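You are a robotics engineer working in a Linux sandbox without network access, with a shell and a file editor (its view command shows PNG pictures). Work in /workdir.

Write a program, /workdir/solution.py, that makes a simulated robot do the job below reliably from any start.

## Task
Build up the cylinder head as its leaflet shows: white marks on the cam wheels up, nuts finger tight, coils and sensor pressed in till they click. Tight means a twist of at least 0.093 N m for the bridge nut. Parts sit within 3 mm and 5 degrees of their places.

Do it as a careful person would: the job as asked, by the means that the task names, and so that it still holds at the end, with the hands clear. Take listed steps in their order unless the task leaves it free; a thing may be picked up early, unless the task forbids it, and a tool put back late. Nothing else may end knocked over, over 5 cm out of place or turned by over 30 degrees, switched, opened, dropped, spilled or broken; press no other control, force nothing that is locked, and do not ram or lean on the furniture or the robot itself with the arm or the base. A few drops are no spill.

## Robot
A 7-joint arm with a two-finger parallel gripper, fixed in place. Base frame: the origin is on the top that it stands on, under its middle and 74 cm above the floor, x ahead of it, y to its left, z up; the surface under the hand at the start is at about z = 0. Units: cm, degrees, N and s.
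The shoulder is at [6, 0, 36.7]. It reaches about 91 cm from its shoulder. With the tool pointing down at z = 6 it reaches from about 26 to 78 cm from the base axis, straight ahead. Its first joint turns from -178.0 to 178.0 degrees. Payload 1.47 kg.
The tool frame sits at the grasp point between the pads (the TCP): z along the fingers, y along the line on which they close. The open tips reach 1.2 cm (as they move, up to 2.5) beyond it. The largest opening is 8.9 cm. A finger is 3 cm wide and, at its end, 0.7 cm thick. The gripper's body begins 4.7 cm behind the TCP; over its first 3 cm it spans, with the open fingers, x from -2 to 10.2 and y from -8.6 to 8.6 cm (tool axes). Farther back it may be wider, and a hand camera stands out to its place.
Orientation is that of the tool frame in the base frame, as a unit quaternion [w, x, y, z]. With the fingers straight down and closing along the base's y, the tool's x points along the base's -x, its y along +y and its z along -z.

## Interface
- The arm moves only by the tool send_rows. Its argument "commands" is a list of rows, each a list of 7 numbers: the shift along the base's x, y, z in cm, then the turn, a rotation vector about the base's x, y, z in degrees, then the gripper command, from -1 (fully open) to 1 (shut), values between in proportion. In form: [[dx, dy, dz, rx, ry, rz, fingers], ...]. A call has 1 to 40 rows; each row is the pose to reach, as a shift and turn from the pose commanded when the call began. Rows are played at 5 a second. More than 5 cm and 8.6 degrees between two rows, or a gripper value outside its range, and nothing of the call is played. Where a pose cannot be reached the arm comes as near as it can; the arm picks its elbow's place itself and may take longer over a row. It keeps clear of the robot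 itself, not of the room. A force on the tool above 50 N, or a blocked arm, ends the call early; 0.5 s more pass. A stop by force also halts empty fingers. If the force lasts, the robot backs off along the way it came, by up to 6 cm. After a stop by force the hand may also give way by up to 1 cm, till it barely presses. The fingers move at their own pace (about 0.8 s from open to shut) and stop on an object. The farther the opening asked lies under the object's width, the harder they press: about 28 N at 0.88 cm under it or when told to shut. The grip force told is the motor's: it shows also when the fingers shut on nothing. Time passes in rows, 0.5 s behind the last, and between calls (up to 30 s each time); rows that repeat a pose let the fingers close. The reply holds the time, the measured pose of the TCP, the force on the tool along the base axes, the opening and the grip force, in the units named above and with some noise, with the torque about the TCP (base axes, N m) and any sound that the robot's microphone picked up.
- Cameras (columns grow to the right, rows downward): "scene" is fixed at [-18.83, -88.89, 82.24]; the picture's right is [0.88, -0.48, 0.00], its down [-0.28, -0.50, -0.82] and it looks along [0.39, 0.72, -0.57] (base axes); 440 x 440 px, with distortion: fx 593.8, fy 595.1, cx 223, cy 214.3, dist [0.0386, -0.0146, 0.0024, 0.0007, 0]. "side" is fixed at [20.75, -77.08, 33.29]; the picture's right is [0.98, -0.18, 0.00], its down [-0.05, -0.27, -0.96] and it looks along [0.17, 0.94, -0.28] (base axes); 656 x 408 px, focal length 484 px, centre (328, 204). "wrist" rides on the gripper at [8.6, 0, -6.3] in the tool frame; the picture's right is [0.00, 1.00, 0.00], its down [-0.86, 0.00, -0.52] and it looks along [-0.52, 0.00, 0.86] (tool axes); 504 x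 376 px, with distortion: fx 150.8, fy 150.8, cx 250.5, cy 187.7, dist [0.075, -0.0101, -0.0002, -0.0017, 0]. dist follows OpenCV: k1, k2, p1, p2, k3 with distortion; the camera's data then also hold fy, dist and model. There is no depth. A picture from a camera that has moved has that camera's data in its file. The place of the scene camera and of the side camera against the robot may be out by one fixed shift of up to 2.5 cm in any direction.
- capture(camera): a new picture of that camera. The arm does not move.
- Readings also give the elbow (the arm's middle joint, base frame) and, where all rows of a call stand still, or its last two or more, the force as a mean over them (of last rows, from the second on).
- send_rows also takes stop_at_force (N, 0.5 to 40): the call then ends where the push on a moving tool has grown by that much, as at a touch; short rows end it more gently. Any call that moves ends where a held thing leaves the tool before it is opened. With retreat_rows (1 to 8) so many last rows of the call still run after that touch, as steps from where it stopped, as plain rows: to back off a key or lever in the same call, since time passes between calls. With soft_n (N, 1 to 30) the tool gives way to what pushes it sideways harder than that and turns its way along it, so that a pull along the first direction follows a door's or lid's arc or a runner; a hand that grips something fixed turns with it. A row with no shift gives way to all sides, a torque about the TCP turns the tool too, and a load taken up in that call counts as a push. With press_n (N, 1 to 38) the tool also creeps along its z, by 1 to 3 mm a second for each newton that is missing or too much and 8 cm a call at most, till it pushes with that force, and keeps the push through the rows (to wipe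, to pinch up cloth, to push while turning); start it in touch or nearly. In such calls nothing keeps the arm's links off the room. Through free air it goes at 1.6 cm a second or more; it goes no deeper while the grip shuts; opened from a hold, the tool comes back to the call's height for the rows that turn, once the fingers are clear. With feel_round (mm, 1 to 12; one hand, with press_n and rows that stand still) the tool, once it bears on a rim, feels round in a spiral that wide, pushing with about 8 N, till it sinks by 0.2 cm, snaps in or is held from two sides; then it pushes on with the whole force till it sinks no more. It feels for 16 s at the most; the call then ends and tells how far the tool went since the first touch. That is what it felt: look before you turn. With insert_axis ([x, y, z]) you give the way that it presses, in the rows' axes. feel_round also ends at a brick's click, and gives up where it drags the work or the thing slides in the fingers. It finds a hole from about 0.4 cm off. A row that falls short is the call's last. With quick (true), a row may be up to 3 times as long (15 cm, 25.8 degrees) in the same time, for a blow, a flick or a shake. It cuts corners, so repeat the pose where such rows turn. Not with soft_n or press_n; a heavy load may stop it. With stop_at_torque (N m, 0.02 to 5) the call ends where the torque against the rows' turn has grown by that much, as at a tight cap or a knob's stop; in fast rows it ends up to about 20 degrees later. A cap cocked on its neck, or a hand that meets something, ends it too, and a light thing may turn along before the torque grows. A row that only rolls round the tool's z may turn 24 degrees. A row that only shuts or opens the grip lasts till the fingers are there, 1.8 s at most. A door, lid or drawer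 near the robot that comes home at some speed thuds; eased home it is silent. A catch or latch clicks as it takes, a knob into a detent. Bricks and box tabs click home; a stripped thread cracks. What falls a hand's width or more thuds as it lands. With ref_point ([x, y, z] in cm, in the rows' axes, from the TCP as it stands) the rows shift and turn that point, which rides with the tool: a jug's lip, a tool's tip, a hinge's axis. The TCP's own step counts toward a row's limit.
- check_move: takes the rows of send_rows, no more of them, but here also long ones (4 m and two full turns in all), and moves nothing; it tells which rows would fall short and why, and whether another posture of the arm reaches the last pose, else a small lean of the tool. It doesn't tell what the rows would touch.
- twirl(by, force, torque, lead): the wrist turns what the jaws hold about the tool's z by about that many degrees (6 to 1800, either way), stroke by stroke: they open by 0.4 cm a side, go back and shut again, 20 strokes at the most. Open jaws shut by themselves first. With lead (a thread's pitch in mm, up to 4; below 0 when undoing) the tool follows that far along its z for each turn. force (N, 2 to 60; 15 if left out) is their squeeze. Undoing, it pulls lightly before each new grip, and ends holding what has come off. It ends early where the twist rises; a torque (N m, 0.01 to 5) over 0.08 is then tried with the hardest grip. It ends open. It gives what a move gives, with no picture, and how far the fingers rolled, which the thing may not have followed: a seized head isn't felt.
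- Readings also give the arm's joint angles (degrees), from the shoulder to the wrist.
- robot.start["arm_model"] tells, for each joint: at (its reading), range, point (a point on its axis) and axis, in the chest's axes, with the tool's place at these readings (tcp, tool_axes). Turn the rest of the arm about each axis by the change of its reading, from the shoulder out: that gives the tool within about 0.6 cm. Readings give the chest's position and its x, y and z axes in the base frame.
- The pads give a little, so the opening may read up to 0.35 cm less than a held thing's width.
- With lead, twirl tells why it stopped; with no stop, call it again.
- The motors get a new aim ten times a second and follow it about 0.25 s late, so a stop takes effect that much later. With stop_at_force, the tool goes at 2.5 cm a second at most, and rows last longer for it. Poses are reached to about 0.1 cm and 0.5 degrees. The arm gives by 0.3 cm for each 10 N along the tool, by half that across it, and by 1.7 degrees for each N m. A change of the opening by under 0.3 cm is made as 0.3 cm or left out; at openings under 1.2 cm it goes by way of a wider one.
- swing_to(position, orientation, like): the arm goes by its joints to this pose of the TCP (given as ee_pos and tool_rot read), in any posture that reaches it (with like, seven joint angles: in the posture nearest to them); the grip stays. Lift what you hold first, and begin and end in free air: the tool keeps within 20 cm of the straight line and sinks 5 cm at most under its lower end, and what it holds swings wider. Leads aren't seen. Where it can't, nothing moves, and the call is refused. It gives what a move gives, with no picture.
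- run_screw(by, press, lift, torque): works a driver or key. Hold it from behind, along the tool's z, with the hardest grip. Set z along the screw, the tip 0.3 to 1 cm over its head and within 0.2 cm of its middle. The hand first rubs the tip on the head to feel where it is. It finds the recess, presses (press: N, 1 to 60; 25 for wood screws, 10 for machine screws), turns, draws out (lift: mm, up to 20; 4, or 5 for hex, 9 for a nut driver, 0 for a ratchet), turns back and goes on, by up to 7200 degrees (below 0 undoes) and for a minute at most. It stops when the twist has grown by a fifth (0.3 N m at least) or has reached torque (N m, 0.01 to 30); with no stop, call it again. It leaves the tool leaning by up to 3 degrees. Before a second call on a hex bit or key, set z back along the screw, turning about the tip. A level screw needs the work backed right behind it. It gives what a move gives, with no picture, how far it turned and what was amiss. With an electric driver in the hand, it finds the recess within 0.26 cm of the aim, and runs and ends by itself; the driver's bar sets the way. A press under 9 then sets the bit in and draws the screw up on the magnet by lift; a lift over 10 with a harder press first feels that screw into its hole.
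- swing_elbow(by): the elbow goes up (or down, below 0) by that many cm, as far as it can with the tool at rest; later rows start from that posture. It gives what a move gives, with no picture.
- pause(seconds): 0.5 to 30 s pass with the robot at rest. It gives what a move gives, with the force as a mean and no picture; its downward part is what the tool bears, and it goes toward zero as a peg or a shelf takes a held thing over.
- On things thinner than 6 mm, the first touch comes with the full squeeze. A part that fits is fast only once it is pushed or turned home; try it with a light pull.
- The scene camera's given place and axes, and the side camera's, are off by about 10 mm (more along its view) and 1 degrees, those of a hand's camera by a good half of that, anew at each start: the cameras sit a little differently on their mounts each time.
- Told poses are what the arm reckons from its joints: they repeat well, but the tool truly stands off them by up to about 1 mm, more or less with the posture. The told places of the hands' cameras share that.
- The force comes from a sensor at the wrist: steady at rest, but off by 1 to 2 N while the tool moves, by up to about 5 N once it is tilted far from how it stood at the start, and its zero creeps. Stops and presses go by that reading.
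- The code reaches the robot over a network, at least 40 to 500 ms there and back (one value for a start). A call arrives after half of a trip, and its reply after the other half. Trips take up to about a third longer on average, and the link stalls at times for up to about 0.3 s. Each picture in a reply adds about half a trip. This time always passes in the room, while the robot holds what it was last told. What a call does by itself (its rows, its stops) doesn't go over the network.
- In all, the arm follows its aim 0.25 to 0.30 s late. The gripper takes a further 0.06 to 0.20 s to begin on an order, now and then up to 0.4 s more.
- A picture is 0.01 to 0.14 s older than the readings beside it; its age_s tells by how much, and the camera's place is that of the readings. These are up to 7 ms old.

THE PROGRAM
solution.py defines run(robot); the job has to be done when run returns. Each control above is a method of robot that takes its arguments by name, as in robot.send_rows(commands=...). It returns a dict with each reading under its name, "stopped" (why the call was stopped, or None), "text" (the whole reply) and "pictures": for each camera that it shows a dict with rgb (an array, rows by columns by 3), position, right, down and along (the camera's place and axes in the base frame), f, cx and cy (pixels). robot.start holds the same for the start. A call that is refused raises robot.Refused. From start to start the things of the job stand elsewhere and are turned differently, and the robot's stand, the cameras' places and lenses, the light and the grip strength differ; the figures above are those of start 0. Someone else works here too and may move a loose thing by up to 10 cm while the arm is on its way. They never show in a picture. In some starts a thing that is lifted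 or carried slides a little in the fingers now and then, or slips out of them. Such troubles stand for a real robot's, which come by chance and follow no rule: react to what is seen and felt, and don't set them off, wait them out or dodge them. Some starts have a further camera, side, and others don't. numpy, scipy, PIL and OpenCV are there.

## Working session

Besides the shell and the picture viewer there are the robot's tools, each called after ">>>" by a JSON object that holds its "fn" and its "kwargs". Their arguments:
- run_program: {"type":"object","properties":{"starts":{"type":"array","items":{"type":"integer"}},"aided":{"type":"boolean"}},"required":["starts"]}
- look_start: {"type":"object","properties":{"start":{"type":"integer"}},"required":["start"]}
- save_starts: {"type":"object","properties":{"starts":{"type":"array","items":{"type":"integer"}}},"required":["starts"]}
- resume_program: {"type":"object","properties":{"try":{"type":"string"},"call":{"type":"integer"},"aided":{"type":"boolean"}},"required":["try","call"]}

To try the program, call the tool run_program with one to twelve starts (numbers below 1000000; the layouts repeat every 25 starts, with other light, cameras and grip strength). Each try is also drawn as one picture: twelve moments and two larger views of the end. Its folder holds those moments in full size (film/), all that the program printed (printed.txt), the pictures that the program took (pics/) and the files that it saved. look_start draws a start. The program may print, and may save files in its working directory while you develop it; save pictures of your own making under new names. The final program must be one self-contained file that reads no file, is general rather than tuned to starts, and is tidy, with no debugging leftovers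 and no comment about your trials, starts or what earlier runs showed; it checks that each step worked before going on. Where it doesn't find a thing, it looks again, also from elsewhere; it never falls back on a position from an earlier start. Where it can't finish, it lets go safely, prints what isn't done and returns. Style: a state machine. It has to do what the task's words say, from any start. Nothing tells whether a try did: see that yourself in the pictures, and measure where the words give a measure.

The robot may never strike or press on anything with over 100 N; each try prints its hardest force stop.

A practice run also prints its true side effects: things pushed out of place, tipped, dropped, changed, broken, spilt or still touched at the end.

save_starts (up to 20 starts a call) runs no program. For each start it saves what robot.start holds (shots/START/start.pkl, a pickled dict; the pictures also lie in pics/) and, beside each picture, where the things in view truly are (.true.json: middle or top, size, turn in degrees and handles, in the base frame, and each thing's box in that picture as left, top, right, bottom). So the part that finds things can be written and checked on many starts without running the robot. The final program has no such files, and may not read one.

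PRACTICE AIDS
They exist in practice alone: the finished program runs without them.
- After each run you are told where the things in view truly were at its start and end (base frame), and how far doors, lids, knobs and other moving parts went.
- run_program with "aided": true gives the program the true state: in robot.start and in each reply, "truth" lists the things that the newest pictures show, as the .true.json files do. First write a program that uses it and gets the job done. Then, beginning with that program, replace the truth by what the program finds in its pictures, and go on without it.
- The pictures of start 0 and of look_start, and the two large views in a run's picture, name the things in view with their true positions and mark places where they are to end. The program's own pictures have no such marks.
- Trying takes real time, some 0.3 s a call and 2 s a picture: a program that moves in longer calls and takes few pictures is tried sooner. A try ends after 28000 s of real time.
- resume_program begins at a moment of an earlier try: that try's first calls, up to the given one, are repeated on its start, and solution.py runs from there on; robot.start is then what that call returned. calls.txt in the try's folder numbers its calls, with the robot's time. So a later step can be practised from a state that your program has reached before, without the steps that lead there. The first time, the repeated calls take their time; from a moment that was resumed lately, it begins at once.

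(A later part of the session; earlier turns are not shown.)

View /workdir/v/a.png

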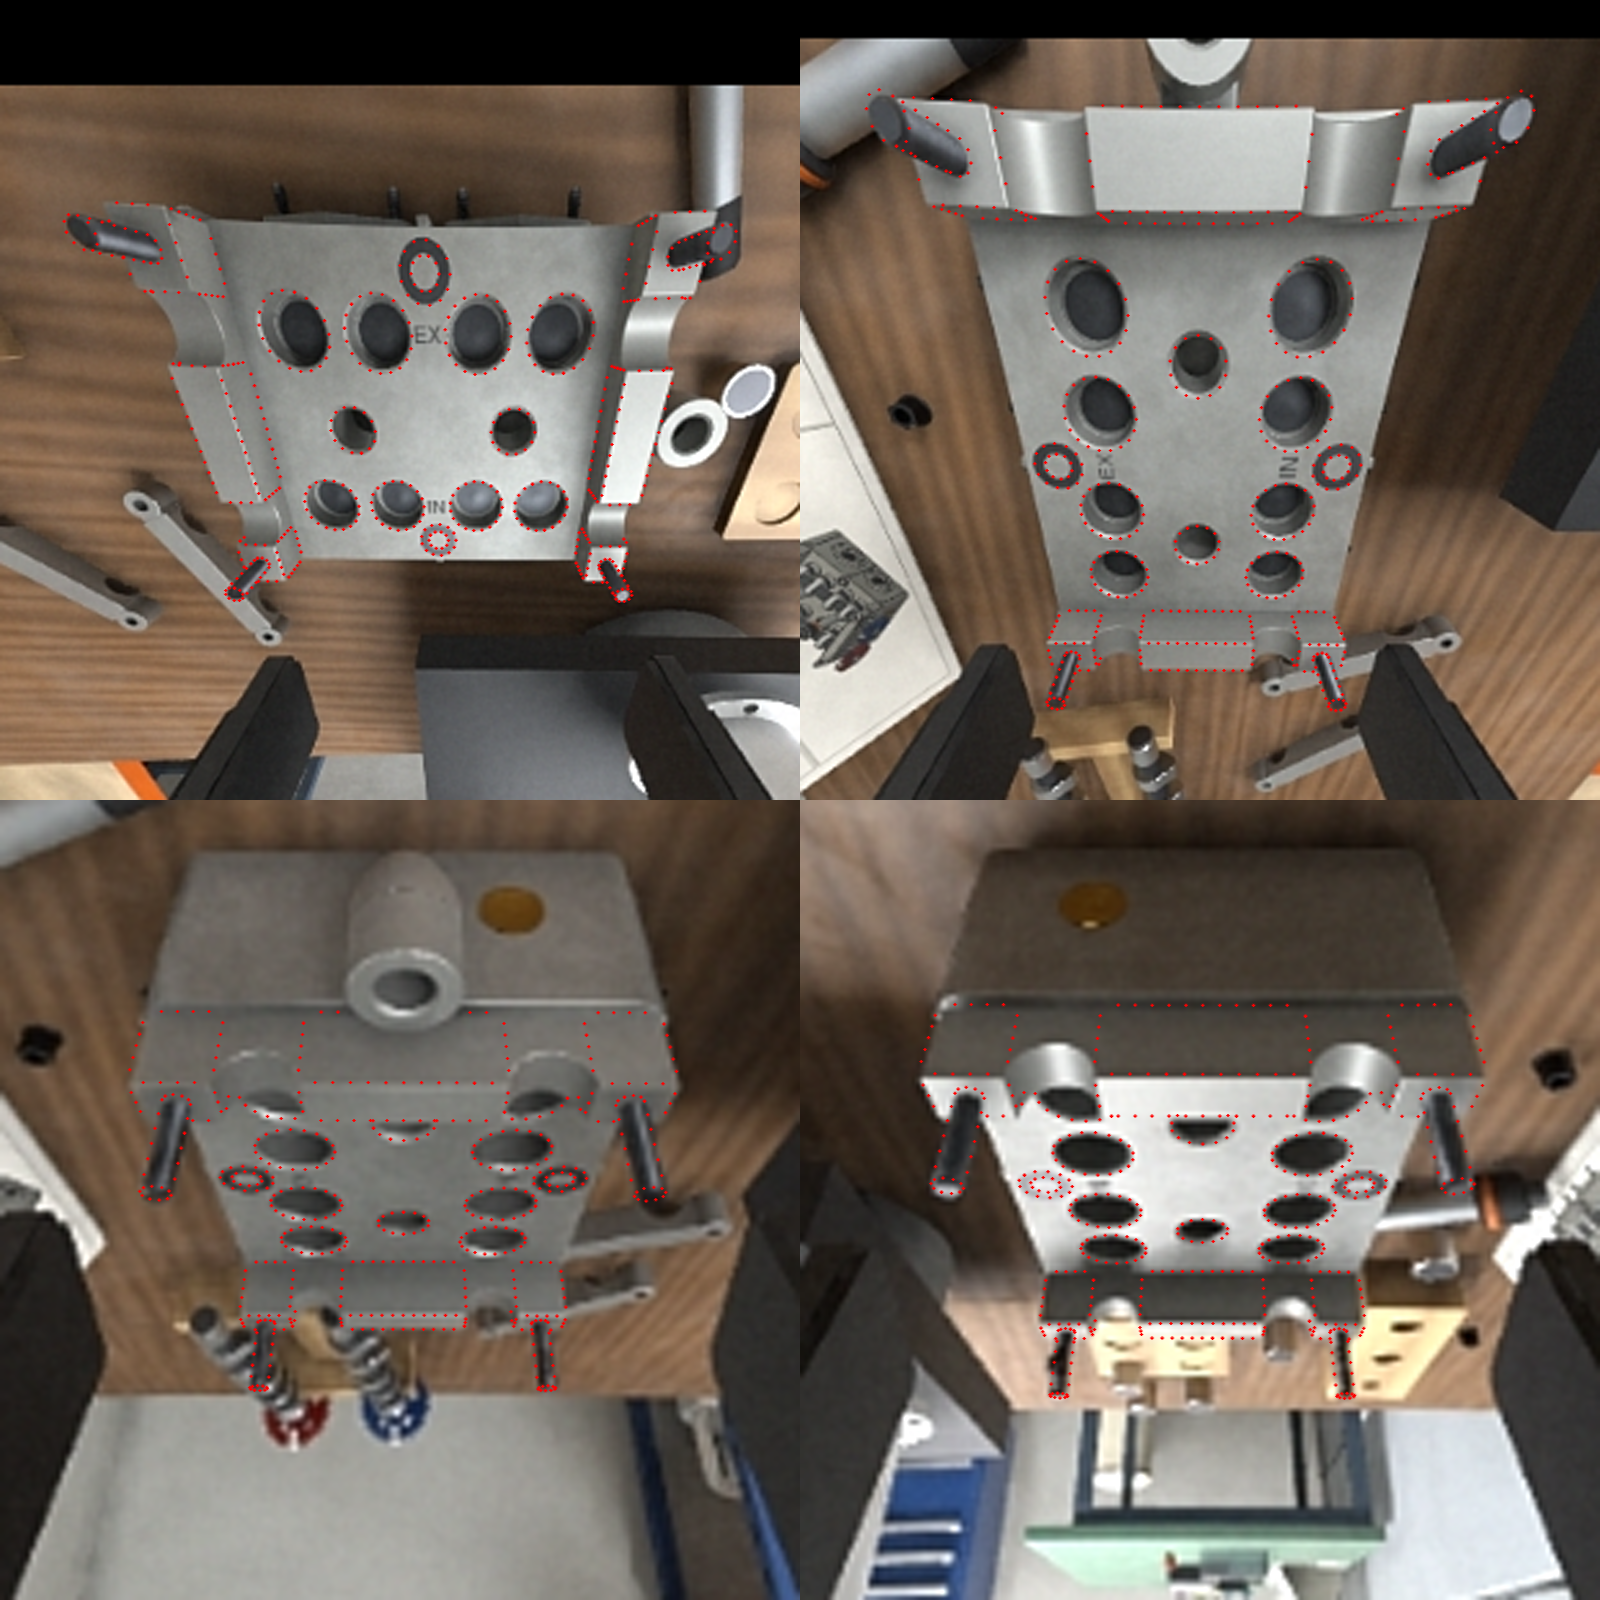

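```bash
cd /workdir && cat build.sh && wc -l src/*.py && cat src/00_head.py src/10_geometry.py
```

```text
#!/bin/bash
# build.sh [extra dev file]  -> solution.py
cd /workdir; cat src/*.py > core.py; cat core.py $@ > solution.py; python3 -m py_compile solution.py && wc -l solution.py
   18 src/00_head.py
  194 src/10_geometry.py
  129 src/20_robot.py
   27 src/30_things.py
   74 src/40_view.py
   94 src/50_fit.py
  536 total
"""Builds up a cylinder head as its leaflet shows.

The job is a state machine (see Job). It surveys the bench with the wrist camera, measures the head and
the camera's mounting, and then fits the parts in the leaflet's order. Each part is looked at again before
it is gripped, is checked in the fingers and at its seat, and is set down and gripped anew where the first
grip does not allow fitting it. Units: cm, degrees, N.
"""
import heapq
import itertools
from dataclasses import dataclass, field
from enum import Enum, auto
from functools import lru_cache

import cv2
import numpy as np
from scipy.spatial.transform import Rotation

X, Y, Z = np.eye(3)


# ---------------------------------------------------------------------------------------------------------
# Poses (4 x 4 matrices, or stacks of them) and solids
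# ---------------------------------------------------------------------------------------------------------

def shift(x=0.0, y=0.0, z=0.0):
    x, y, z = np.broadcast_arrays(x, y, z)
    pose = np.tile(np.eye(4), x.shape + (1, 1))
    pose[..., :3, 3] = np.stack([x, y, z], -1)
    return pose


def turn(axis, degrees=1.0):
    """A turn about an axis through the origin; the axis's length scales the angle."""
    vector = np.radians(degrees)[..., None] * np.asarray(axis, float)
    pose = np.tile(np.eye(4), vector.shape[:-1] + (1, 1))
    pose[..., :3, :3] = Rotation.from_rotvec(vector.reshape(-1, 3)).as_matrix().reshape(pose[..., :3, :3].shape)
    return pose


def inverse(pose):
    return np.linalg.inv(pose)


def apply(pose, points):
    return np.asarray(points, float) @ np.swapaxes(pose[..., :3, :3], -1, -2) + (
        pose[..., None, :3, 3] if np.ndim(points) > 1 else pose[..., :3, 3])


def moved(pose, offset):
    """The pose shifted along the base axes."""
    return shift(*np.moveaxis(np.asarray(offset, float), -1, 0)) @ pose


def turn_between(start, end):
    """Rotation vector, in degrees about the base axes, that leads from one pose to the other."""
    return Rotation.from_matrix(end[..., :3, :3] @ np.swapaxes(start[..., :3, :3], -1, -2)).as_rotvec(degrees=True)


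def blend(start, end, shares):
    """Poses on the straight way between two poses."""
    shares = np.asarray(shares, float)
    poses = turn(turn_between(start, end), shares) @ start
    poses[..., :3, 3] = start[:3, 3] + shares[..., None] * (end[:3, 3] - start[:3, 3])
    return poses


def length(vectors):
    return np.linalg.norm(vectors, axis=-1)


def unit(vectors):
    return vectors / np.maximum(length(vectors), 1e-9)[..., None]


def wrap(degrees, period=360.0):
    return (degrees + period / 2) % period - period / 2


def heading(vector):
    return np.degrees(np.arctan2(vector[..., 1], vector[..., 0]))


def angle_between(a, b):
    return np.degrees(np.arccos(np.clip(np.sum(unit(a) * unit(b), -1), -1, 1)))


def spread(low, high, step):
    """Evenly spaced values from low to high, at most a step apart."""
    if high - low < 1e-6:
        return np.array([(low + high) / 2])
    return np.linspace(low, high, int(np.ceil((high - low) / step - 1e-6)) + 1)


def product(*axes):
    """All combinations of the given values, as one flat array for each axis."""
    return [values.ravel() for values in np.meshgrid(*axes, indexing="ij")]


@dataclass
class Solid:
    """A box, or a cylinder round its own z axis, centred on its pose."""
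    pose: np.ndarray
    half: np.ndarray
    round: bool = False

    def at(self, pose):
        return Solid(pose @ self.pose, self.half, self.round)

    def grown(self, margin):
        return Solid(self.pose, self.half + margin, self.round)

    def local(self, points):
        return (points - self.pose[:3, 3]) @ self.pose[:3, :3]

    def distance(self, points):
        """Signed distance of the points from the surface."""
        local = np.abs(self.local(points))
        if self.round:
            over = [np.hypot(local[..., 0], local[..., 1]) - self.half[0], local[..., 2] - self.half[2]]
        else:
            over = [local[..., k] - self.half[k] for k in range(3)]
        return np.sqrt(sum(np.maximum(o, 0) ** 2 for o in over)) + np.minimum(np.maximum.reduce(over), 0)

    def hides(self, eye, points):
        """Whether the solid lies between the eye and each point."""
        start, way = self.local(eye), (points - eye) @ self.pose[:3, :3] + 1e-9
        ends = np.stack([(-self.half - start) / way, (self.half - start) / way])
        enter, leave = ends.min(0).max(-1), ends.max(0).min(-1)
        if self.round:
            a, b = np.sum(way[:, :2] ** 2, -1), way[:, :2] @ start[:2]
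            root = np.sqrt(np.maximum(b * b - a * (start[:2] @ start[:2] - self.half[0] ** 2), 0))
            enter, leave = np.maximum(enter, (-b - root) / a), np.minimum(leave, (-b + root) / a)
        return (enter < leave) & (enter < 1) & (leave > 0)

    def edges(self, eye, step):
        """Points on the edges, and on a cylinder's outline as the eye sees it, and the edges' directions there."""
        def inner(half):
            return spread(-half, half, step / 2 if half < step else step)[1:-1]

        if self.round:
            radius, eye = self.half[0], self.local(eye)
            count = max(10, int(2 * np.pi * radius / step))
            rim, rim_z = product(np.arange(count) * 2 * np.pi / count, np.unique([-self.half[2], self.half[2]]))
            opening = np.arccos(min(radius / length(eye[:2] + 1e-9), 1.0))
            side, side_z = product(np.arctan2(eye[1], eye[0]) + np.array([-opening, opening]), inner(self.half[2]))
            angle = np.r_[rim, side]
            points = np.stack([radius * np.cos(angle), radius * np.sin(angle), np.r_[rim_z, side_z]], -1)
            ways = np.r_[np.cross(Z, points[:len(rim)]) / radius, np.tile(Z, (len(side), 1))]
        else:
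            lines = [np.stack(product(*[inner(h) if k == axis else np.unique([-h, h]) for k, h in enumerate(self.half)]), -1)
                     for axis in range(3)]
            points, ways = np.concatenate(lines), np.repeat(np.eye(3), [len(line) for line in lines], 0)
        return apply(self.pose, points), ways @ self.pose[:3, :3].T

    def balls(self, largest=1.5):
        """Rows of (x, y, z, radius): balls that line the solid from within."""
        radius = min(self.half.min(), largest)
        inner = self.half - radius
        if self.round:
            count = max(1, int(np.ceil(2 * np.pi * inner[0] / (1.2 * radius))))
            angle, z = product(np.arange(count) * 2 * np.pi / count, spread(-inner[2], inner[2], 1.2 * radius))
            centres = np.stack([inner[0] * np.cos(angle), inner[0] * np.sin(angle), z], -1)
        else:
            centres = np.stack(product(*[spread(-h, h, 1.4 * radius) for h in inner]), -1)
            centres = centres[(np.abs(centres) > inner - 1e-6).any(-1)]
        return np.c_[apply(self.pose, centres), np.full(len(centres), radius)]


def box(xs, ys, zs):
    spans = np.array([xs, ys, zs], float)
    return Solid(shift(*spans.mean(1)), np.abs(spans[:, 1] - spans[:, 0]) / 2)


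def cylinder(radius, zs, x=0.0, y=0.0):
    return Solid(shift(x, y, np.mean(zs)), np.array([radius, radius, abs(zs[1] - zs[0]) / 2]), True)


def circle(radius, z, x=0.0, y=0.0):
    return cylinder(radius, (z, z), x, y)


def placed(solids, pose):
    return [solid.at(pose) for solid in solids]


def hidden(eye, points, solids):
    covered = np.zeros(len(points), bool)
    for solid in solids:
        covered |= solid.hides(eye, points)
    return covered


def balls_of(solids):
    return np.concatenate([solid.balls() for solid in solids])


def clearance(centres, radii, solids, enough=6.0):
    """For each set of balls (last but one axis), the least gap to the solids; gaps over `enough` are cut off."""
    flat = centres.reshape(-1, 3)
    radii = np.broadcast_to(radii, centres.shape[:-1]).ravel()
    gaps = np.full(len(flat), float(enough))
    reach = enough + radii.max()
    low, high = flat.min(0) - reach, flat.max(0) + reach
    for solid in solids:
        middle, extent = solid.pose[:3, 3], np.abs(solid.pose[:3, :3]) @ solid.half
        if (middle + extent < low).any() or (middle - extent > high).any():
            continue
        near = np.flatnonzero(np.abs(flat[:, 2] - middle[2]) < extent[2] + reach)
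        for axis in (0, 1):
            near = near[np.abs(flat[near, axis] - middle[axis]) < extent[axis] + reach]
        gaps[near] = np.minimum(gaps[near], solid.distance(flat[near]) - radii[near])
    return gaps.reshape(centres.shape[:-1]).min(-1)
```

```bash
cd /workdir && cat src/20_robot.py src/30_things.py src/40_view.py src/50_fit.py
```

```text
# ---------------------------------------------------------------------------------------------------------
# The robot's shape and kinematics
# ---------------------------------------------------------------------------------------------------------

SHOULDER = np.array([6.0, 0.0, 36.7])
UPPER_ARM = np.array([5.25, 0.0, 29.3])
FOREARM = np.array([-7.75, 0.0, 34.25])
WRIST_TO_TCP = np.array([-7.6, 0.0, 24.68])
JOINT_AXES = (Z, Y, Z, Y, Z, Y, Z)
JOINT_LIMITS = np.array([[-175, 175], [-116, 118], [-175, 175], [-3, 181], [-175, 175], [-95, 178], [-175, 175]])
FULL_GAP = 8.9
POINTING_DOWN = turn(X, 180.0)
CAMERA_MOUNT = shift(8.6, 0, -6.3) @ turn(Y, -31.1) @ turn(Z, 90.0)

BENCH = box((-150, 150), (-150, 150), (-5, 0))
STAND = [box((-13.6, 13.6), (-13.1, 22.1), (7, 10)), cylinder(11.2, (0, 7)), cylinder(3.2, (10, 150), -10, 17),
         cylinder(7.0, (10, 27), 6), cylinder(6.4, (27, 42), 6)]

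# Balls (x, y, z, radius) on the links, by the number of the joint that carries them.
LINK_BALLS = {
    1: [(0, 0, 0, 5.6), (0, 5, 0, 5.6), (0, 9, 0, 5.4)],
    2: [(0, 9.5, 5, 4.8), (0, 9, 11.5, 4.8), (0, 4.5, 12, 4.8), (0, 0, 12, 4.8), (0, 0, 18, 4.8), (1.5, 0, 24, 5)],
    4: [(0, 0, 0, 5.2), (0, -4, 0, 5), (0, -8, 0, 4.8), (-4, -8, 1, 4.4), (-7.75, -7, 3, 4.4), (-7.75, -3, 6, 4.4),
        (-7.75, 0, 10, 4.4), (-7.75, 0, 16, 4.4)],
    5: [(0, 0, -13, 4.2), (0, -4, -10, 4.2), (0, -7.5, -6, 4), (0, -8, 0, 4), (0, -4, 0, 4)],
    6: [(0, 0, 0, 4.2), (-4, 0, 0, 4), (-7.6, 0, -0.5, 4), (-7.6, 0, 3, 4), (-7.6, 0, 6.5, 4)],
}


def tip_reach(gap):
    """How far the finger tips stand beyond the TCP at this opening."""
    return float(np.interp(gap, [0, 0.9, 1.8, 3.1, 4.5, 5.6, 6.7, 7.8, 8.9],
                           [2.45, 2.5, 2.53, 2.48, 2.38, 2.2, 1.96, 1.65, 1.23]))


@lru_cache(maxsize=None)
def finger_solids(gap):
    tip, face = tip_reach(gap), gap / 2
    elbow_y, elbow_z = np.interp(gap, [0, 2.2, 8.9], [4.5, 5.3, 7.8]), np.interp(gap, [0, 2.2, 8.9], [-4.9, -5.3, -7.5])
    link = np.array([0, elbow_y - face - 1.2, elbow_z - tip + 4.8])
    one = [box((-1.55, 1.55), (face, face + 0.7), (tip - 4.3, tip)),
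           box((-1.0, 1.0), (face + 0.3, face + 1.3), (tip - 4.3, tip - 1.3)),
           box((-1.3, 1.3), (face, face + 1.9), (tip - 5.6, tip - 4.0)),
           box((-1.1, 1.1), (-0.6, length(link) + 0.9), (-0.8, 0.8)).at(
               shift(0, face + 1.2, tip - 4.8) @ turn(X, np.degrees(np.arctan2(link[2], link[1]))))]
    return one + [solid.at(turn(Z, 180.0)) for solid in one]


PALM = [box((-2.6, 2.6), (-5.3, 5.3), (-10, -4.7)), box((-3.7, 3.7), (-5.3, 5.3), (-16.3, -9.5)),
        box((-5.8, -3.0), (-1.4, 1.4), (-12.7, -8.1))]
CAMERA_BODY = [box((-1.8, 1.8), (-1.6, 1.6), (-2.9, 0.3)).at(CAMERA_MOUNT),
               box((0, 6.5), (-0.6, 0.6), (-0.6, 0.6)).at(shift(3.3, 0, -12.9) @ turn(Y, -37.0))]


@lru_cache(maxsize=None)
def finger_balls(gap):
    """Balls on the two finger tips and balls on the rest of the hand, in the tool frame."""
    fingers = balls_of(finger_solids(gap))
    tips = fingers[:, 2] > tip_reach(gap) - 3.0
    return fingers[tips], np.concatenate([fingers[~tips], balls_of(PALM + CAMERA_BODY)])


def link_frames(joints):
    """The frames behind each of the seven joints; the last one is the tool's."""
    offsets = (SHOULDER, 0 * X, 0 * X, UPPER_ARM, FOREARM, 0 * X, WRIST_TO_TCP)
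    frames, frame = [], np.eye(4)
    for k in range(7):
        frame = frame @ shift(*offsets[k]) @ turn(JOINT_AXES[k], joints[..., k] + (180.0 if k == 6 else 0.0))
        frames.append(frame)
    return frames


def tool_pose(joints):
    return link_frames(np.asarray(joints, float))[-1]


def postures(tools, rolls):
    """All joint solutions for the tool poses (n) at the given angles of the last joint (m), as (n, 4 m, 7).

    Solutions that do not exist are NaN.
    """
    hand = tools[:, None, :3, :3] @ turn(Z, 180.0 - rolls)[:, :3, :3]
    reach = tools[:, None, :3, 3] - hand @ WRIST_TO_TCP - SHOULDER
    upper, fore = length(UPPER_ARM), length(FOREARM)
    stretched = np.arctan2(UPPER_ARM[0], UPPER_ARM[2]) - np.arctan2(FOREARM[0], FOREARM[2])
    seen = np.einsum("nmij,nmi->nmj", hand, reach)
    found = []
    with np.errstate(invalid="ignore"):
        q4 = stretched + np.arccos((length(reach) ** 2 - upper ** 2 - fore ** 2) / (2 * upper * fore))
        along = UPPER_ARM[0] * np.sin(q4) + UPPER_ARM[2] * np.cos(q4) + FOREARM[2]
        opening = np.arccos(along / np.hypot(seen[..., 0], seen[..., 2]))
        for side in (1, -1):
            q6 = side * opening - np.arctan2(seen[..., 0], seen[..., 2])
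            q5 = np.pi - np.arctan2(seen[..., 1], np.cos(q6) * seen[..., 0] + np.sin(q6) * seen[..., 2])
            c4, s4, c5, s5, c6, s6 = (f(q) for q in (q4, q5, q6) for f in (np.cos, np.sin))
            up = np.stack([c6 * c5 * -s4 - s6 * c4, s5 * s4, s6 * c5 * -s4 + c6 * c4], -1)
            across = np.stack([c6 * s5, c5, s6 * s5], -1)
            up, across = (np.einsum("nmij,nmj->nmi", hand, vector) for vector in (up, across))
            q1, q2 = np.arctan2(up[..., 1], up[..., 0]), np.arccos(np.clip(up[..., 2], -1, 1))
            q3 = np.arctan2(across[..., 2], -np.cross(across, up)[..., 2])
            for a, b, c in ((q1, q2, q3), (q1 + np.pi, -q2, q3 + np.pi)):
                found.append(np.stack([a, b, c, q4, q5, q6, np.radians(rolls) + 0 * q4], -1))
    joints = np.degrees(np.concatenate(found, 1))
    joints[..., [0, 2, 4, 5]] = wrap(joints[..., [0, 2, 4, 5]])
    return joints


def limit_margin(joints):
    return np.minimum(joints - JOINT_LIMITS[:, 0], JOINT_LIMITS[:, 1] - joints).min(-1)


def posture_cost(joints):
    """Low for postures with the elbow up and room left in each joint; infinite for impossible ones."""
    margin = limit_margin(joints)
    swivel = np.abs(np.sin(np.radians(joints[..., 1])) * np.sin(np.radians(joints[..., 2])))
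    cost = (np.abs(joints[..., 2]) / 150 + 1.5 * swivel + np.abs(joints[..., 4]) / 150
            + np.maximum(12 - margin, 0) / 8 + np.maximum(np.abs(joints[..., 6]) - 130, 0) / 60
            + np.maximum(55 - joints[..., 3], 0) / 15)
    return np.where((margin > 2) & (joints[..., 3] > 33), cost, np.inf)


def arm_balls(joints):
    """Centres (..., n, 3) and radii (n) of the balls on the links, and the joint that carries each."""
    frames = link_frames(joints)
    centres = [apply(frames[k - 1], np.array(balls)[:, :3]) for k, balls in LINK_BALLS.items()]
    radii, carriers = np.array([(ball[3], k) for k, balls in LINK_BALLS.items() for ball in balls]).T
    return np.concatenate(centres, -2), radii, carriers


# ---------------------------------------------------------------------------------------------------------
# The things on the bench
# ---------------------------------------------------------------------------------------------------------

@dataclass
class Shape:
    solids: list
    outlines: list
    step: float = 0.5


@dataclass
class Kind:
    name: str
    shape: Shape


@dataclass
class Thing:
    kind: Kind
    pose: np.ndarray

    @property
    def middle(self):
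        return apply(self.pose, np.mean([solid.pose[:3, 3] for solid in self.kind.shape.solids], 0))


# ---------------------------------------------------------------------------------------------------------
# Pictures of the wrist camera
# ---------------------------------------------------------------------------------------------------------

BENCH_COLOUR = np.array([1.27, 1.0, 0.79])


@dataclass
class Camera:
    """The wrist camera's told place on the tool, what that is off by, and the gains that take out its colour cast."""
    mount: np.ndarray
    correction: np.ndarray = field(default_factory=shift)
    gains: np.ndarray = field(default_factory=lambda: np.ones(3))

    def balance(self, views):
        colours = np.concatenate([view.rgb[:210:2, 100:400:2].reshape(-1, 3) for view in views]).astype(float)
        self.gains = np.ones(3)
        for _ in range(2):
            red, _, blue = (colours * self.gains).T
            bench = np.median(colours[(red - blue) / (red + blue + 10) > 0.15], 0)
            self.gains = BENCH_COLOUR * bench[1] / bench


def camera_pose(picture):
    pose = shift(*picture["position"])
    pose[:3, :3] = Rotation.from_matrix(np.array([picture[axis] for axis in ("right", "down", "along")]).T).as_matrix()
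    return pose


def sample(image, pixels):
    flat = pixels.reshape(-1, 2).astype(np.float32)
    rows = np.resize(flat, (len(flat) // 1024 + 1, 1024, 2))
    values = cv2.remap(image, rows, None, cv2.INTER_LINEAR, borderMode=cv2.BORDER_REPLICATE)
    return values.reshape(-1, *image.shape[2:])[:len(flat)].reshape(pixels.shape[:-1] + image.shape[2:])


class View:
    """One picture, with the place that it was taken from and the hand that shows in it."""

    def __init__(self, picture, camera, gap):
        self.camera, self.rgb, self.told = camera, np.asarray(picture["rgb"]), camera_pose(picture)
        self.focal = np.array([picture["f"], picture.get("fy", picture["f"])])
        self.centre = np.array([picture["cx"], picture["cy"]])
        self.lens = np.array(picture.get("dist", np.zeros(5)), float)
        self.tool = self.told @ inverse(camera.mount)
        self.hand = placed(finger_solids(round(gap, 1)) + PALM[:1], self.tool)

    @property
    def pose(self):
        return self.told @ self.camera.correction

    @property
    def eye(self):
        return self.pose[:3, 3]

    def local(self, points):
        return (points - self.eye) @ self.pose[:3, :3]

    def pixels(self, local):
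        """Where points of the camera's frame show; those out of its sight land far outside the picture."""
        x, y = np.moveaxis(local[..., :2] / np.maximum(local[..., 2:], 1e-3), -1, 0)
        k1, k2, p1, p2, k3 = self.lens
        square = np.minimum(x * x + y * y, 4.5)
        radial = 1 + square * (k1 + square * (k2 + square * k3))
        bent = [x * radial + 2 * p1 * x * y + p2 * (square + 2 * x * x), y * radial + 2 * p2 * x * y + p1 * (square + 2 * y * y)]
        return np.where(square[..., None] < 4.5, np.stack(bent, -1) * self.focal + self.centre, -99.0)

    def inside(self, pixels, border=2):
        return ((pixels >= border) & (pixels < np.array(self.rgb.shape[1::-1]) - 1 - border)).all(-1)

    def sees(self, points, solids=()):
        return self.inside(self.pixels(self.local(points))) & ~hidden(self.eye, points, [*self.hand, *solids])


# ---------------------------------------------------------------------------------------------------------
# Measuring a thing's pose by its edges
# ---------------------------------------------------------------------------------------------------------

EDGE_STEP = 0.5
CLEAR_EDGE = 0.07


def nudge(values):
    """The pose that shifts by the first three values and turns by the last three."""
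    return shift(*values[:3]) @ turn(values[3:])


def edge_profiles(view, thing, frame, blockers, span):
    """For each edge point in sight: the picture's contrast across that edge, to `span` pixels either way, and
    the pixels by which the point moves across it for nudges of the thing (in `frame`) and of the camera."""
    shape = thing.kind.shape
    eye = apply(inverse(thing.pose), view.eye)
    points, ways = (np.concatenate(both) for both in zip(*[solid.edges(eye, shape.step) for solid in shape.outlines]))
    shown = ~hidden(eye, points, [solid.grown(-0.02) for solid in shape.solids])
    points, ways = apply(thing.pose, points[shown]), ways[shown] @ thing.pose[:3, :3].T
    shown = view.sees(points, blockers)
    points, ways, axes = points[shown], ways[shown], view.pose[:3, :3]
    local = view.local(points)
    pixels = view.pixels(local)
    slope = np.stack([(view.pixels(local + 0.01 * axis) - pixels) / 0.01 for axis in np.eye(3)], -1)
    along = unit(np.einsum("nij,nj->ni", slope, ways @ axes))
    across = along[:, ::-1] * [1, -1]
    offsets = np.arange(-span - EDGE_STEP, span + 1.5 * EDGE_STEP, EDGE_STEP)
    spots = (pixels[:, None, None] + offsets[:, None, None] * across[:, None, None]
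             + np.array([-1.0, 0, 1])[:, None] * along[:, None, None])
    colours = sample(view.rgb.astype(np.float32), spots).mean(2)
    contrast = length(colours[:, 2:] - colours[:, :-2]) / (colours[:, 1:-1].mean((1, 2))[:, None] + 40) / np.sqrt(3)
    pull = np.einsum("ni,nij->nj", across, slope)
    push = pull @ axes.T @ frame[:3, :3]
    levers = apply(inverse(frame), points)
    return contrast, np.c_[push, np.radians(np.cross(levers, push)), -pull, -np.radians(np.cross(local, pull))]


def best_nudge(contrast, motion, span):
    """The nudge, in units of its reach, that lays most edge points on contrast: a search that narrows down."""
    strength = contrast ** 2 / (contrast ** 2 + CLEAR_EDGE ** 2)
    strength = (strength - strength.mean(1, keepdims=True)).astype(np.float32)
    random = np.random.default_rng(0)
    best = np.zeros((1, motion.shape[1]))
    for width, blur in ((0.55, 2.0), (0.25, 1.5), (0.12, 1.0), (0.05, 0.7), (0.02, 0.7)):
        tries = np.r_[best, np.clip(best[random.integers(len(best), size=400)]
                                    + width * random.normal(size=(400, motion.shape[1])), -1.2, 1.2)]
        columns = np.clip(np.rint((tries @ motion.T + span) / EDGE_STEP), 0, strength.shape[1] - 1).astype(int)
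        scores = cv2.GaussianBlur(strength, (9, 1), blur)[np.arange(len(strength)), columns].mean(1)
        best = tries[np.argsort(0.01 * np.sum(tries ** 2, 1) - scores)[:8]]
    return best[0]


def nearest_edges(contrast, span):
    """For each profile, the offset in pixels of the clear edge nearest its middle, and how clear that is (0 to 1)."""
    before, middle, after = contrast[:, :-2], contrast[:, 1:-1], contrast[:, 2:]
    offsets = np.arange(1, contrast.shape[1] - 1) * EDGE_STEP - span
    offsets = offsets + EDGE_STEP * 0.5 * (after - before) / np.maximum(2 * middle - before - after, 1e-6)
    strength = np.where((middle >= before) & (middle > after), middle ** 2 / (middle ** 2 + CLEAR_EDGE ** 2), 0)
    chosen = np.arange(len(contrast)), np.argmax(strength / (1 + (offsets / 1.2) ** 2), 1)
    return np.clip(offsets[chosen], -span, span), strength[chosen]


def fit_edges(thing, views, reach, frame=None, blockers=(), camera_reach=np.zeros(6)):
    """Moves the thing, and the camera's correction, until the thing's edges lie on those in the views.

    `reach` tells how far the thing may be off along and about the axes of `frame` (by default the base axes at
    its middle). Returns the share of its edges that are then found, or None if too little of it is in sight.
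    """
    frame = shift(*thing.middle) if frame is None else frame
    reach, camera = np.r_[reach, camera_reach].astype(float), views[0].camera
    free, done = reach > 0, np.zeros(12)
    for span in (10, 2.5, 2.5, 2.5, 2.5):
        contrast, motion = (np.concatenate(both) for both in
                            zip(*[edge_profiles(view, thing, frame, blockers, span) for view in views]))
        if len(contrast) < 12:
            return None
        motion, step = (motion * reach)[:, free], np.zeros(12)
        offsets, strength = nearest_edges(contrast, span)
        if span == 10 and free.any():
            thinned = slice(None, None, len(contrast) // 600 + 1)
            step[free] = best_nudge(contrast[thinned], motion[thinned], span)
        elif free.any():
            for _ in range(4):
                weights = strength / (1 + ((offsets - motion @ step[free]) / 0.5) ** 2) / 0.6 ** 2
                step[free] = np.linalg.solve(motion.T * weights @ motion + np.eye(free.sum()),
                                             motion.T * weights @ offsets - done[free])
        done += step
        thing.pose = frame @ nudge((step * reach)[:6]) @ inverse(frame) @ thing.pose
        camera.correction = camera.correction @ nudge((step * reach)[6:])
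    return float(np.mean(strength * (np.abs(offsets - motion @ step[free]) < 0.9)))
```

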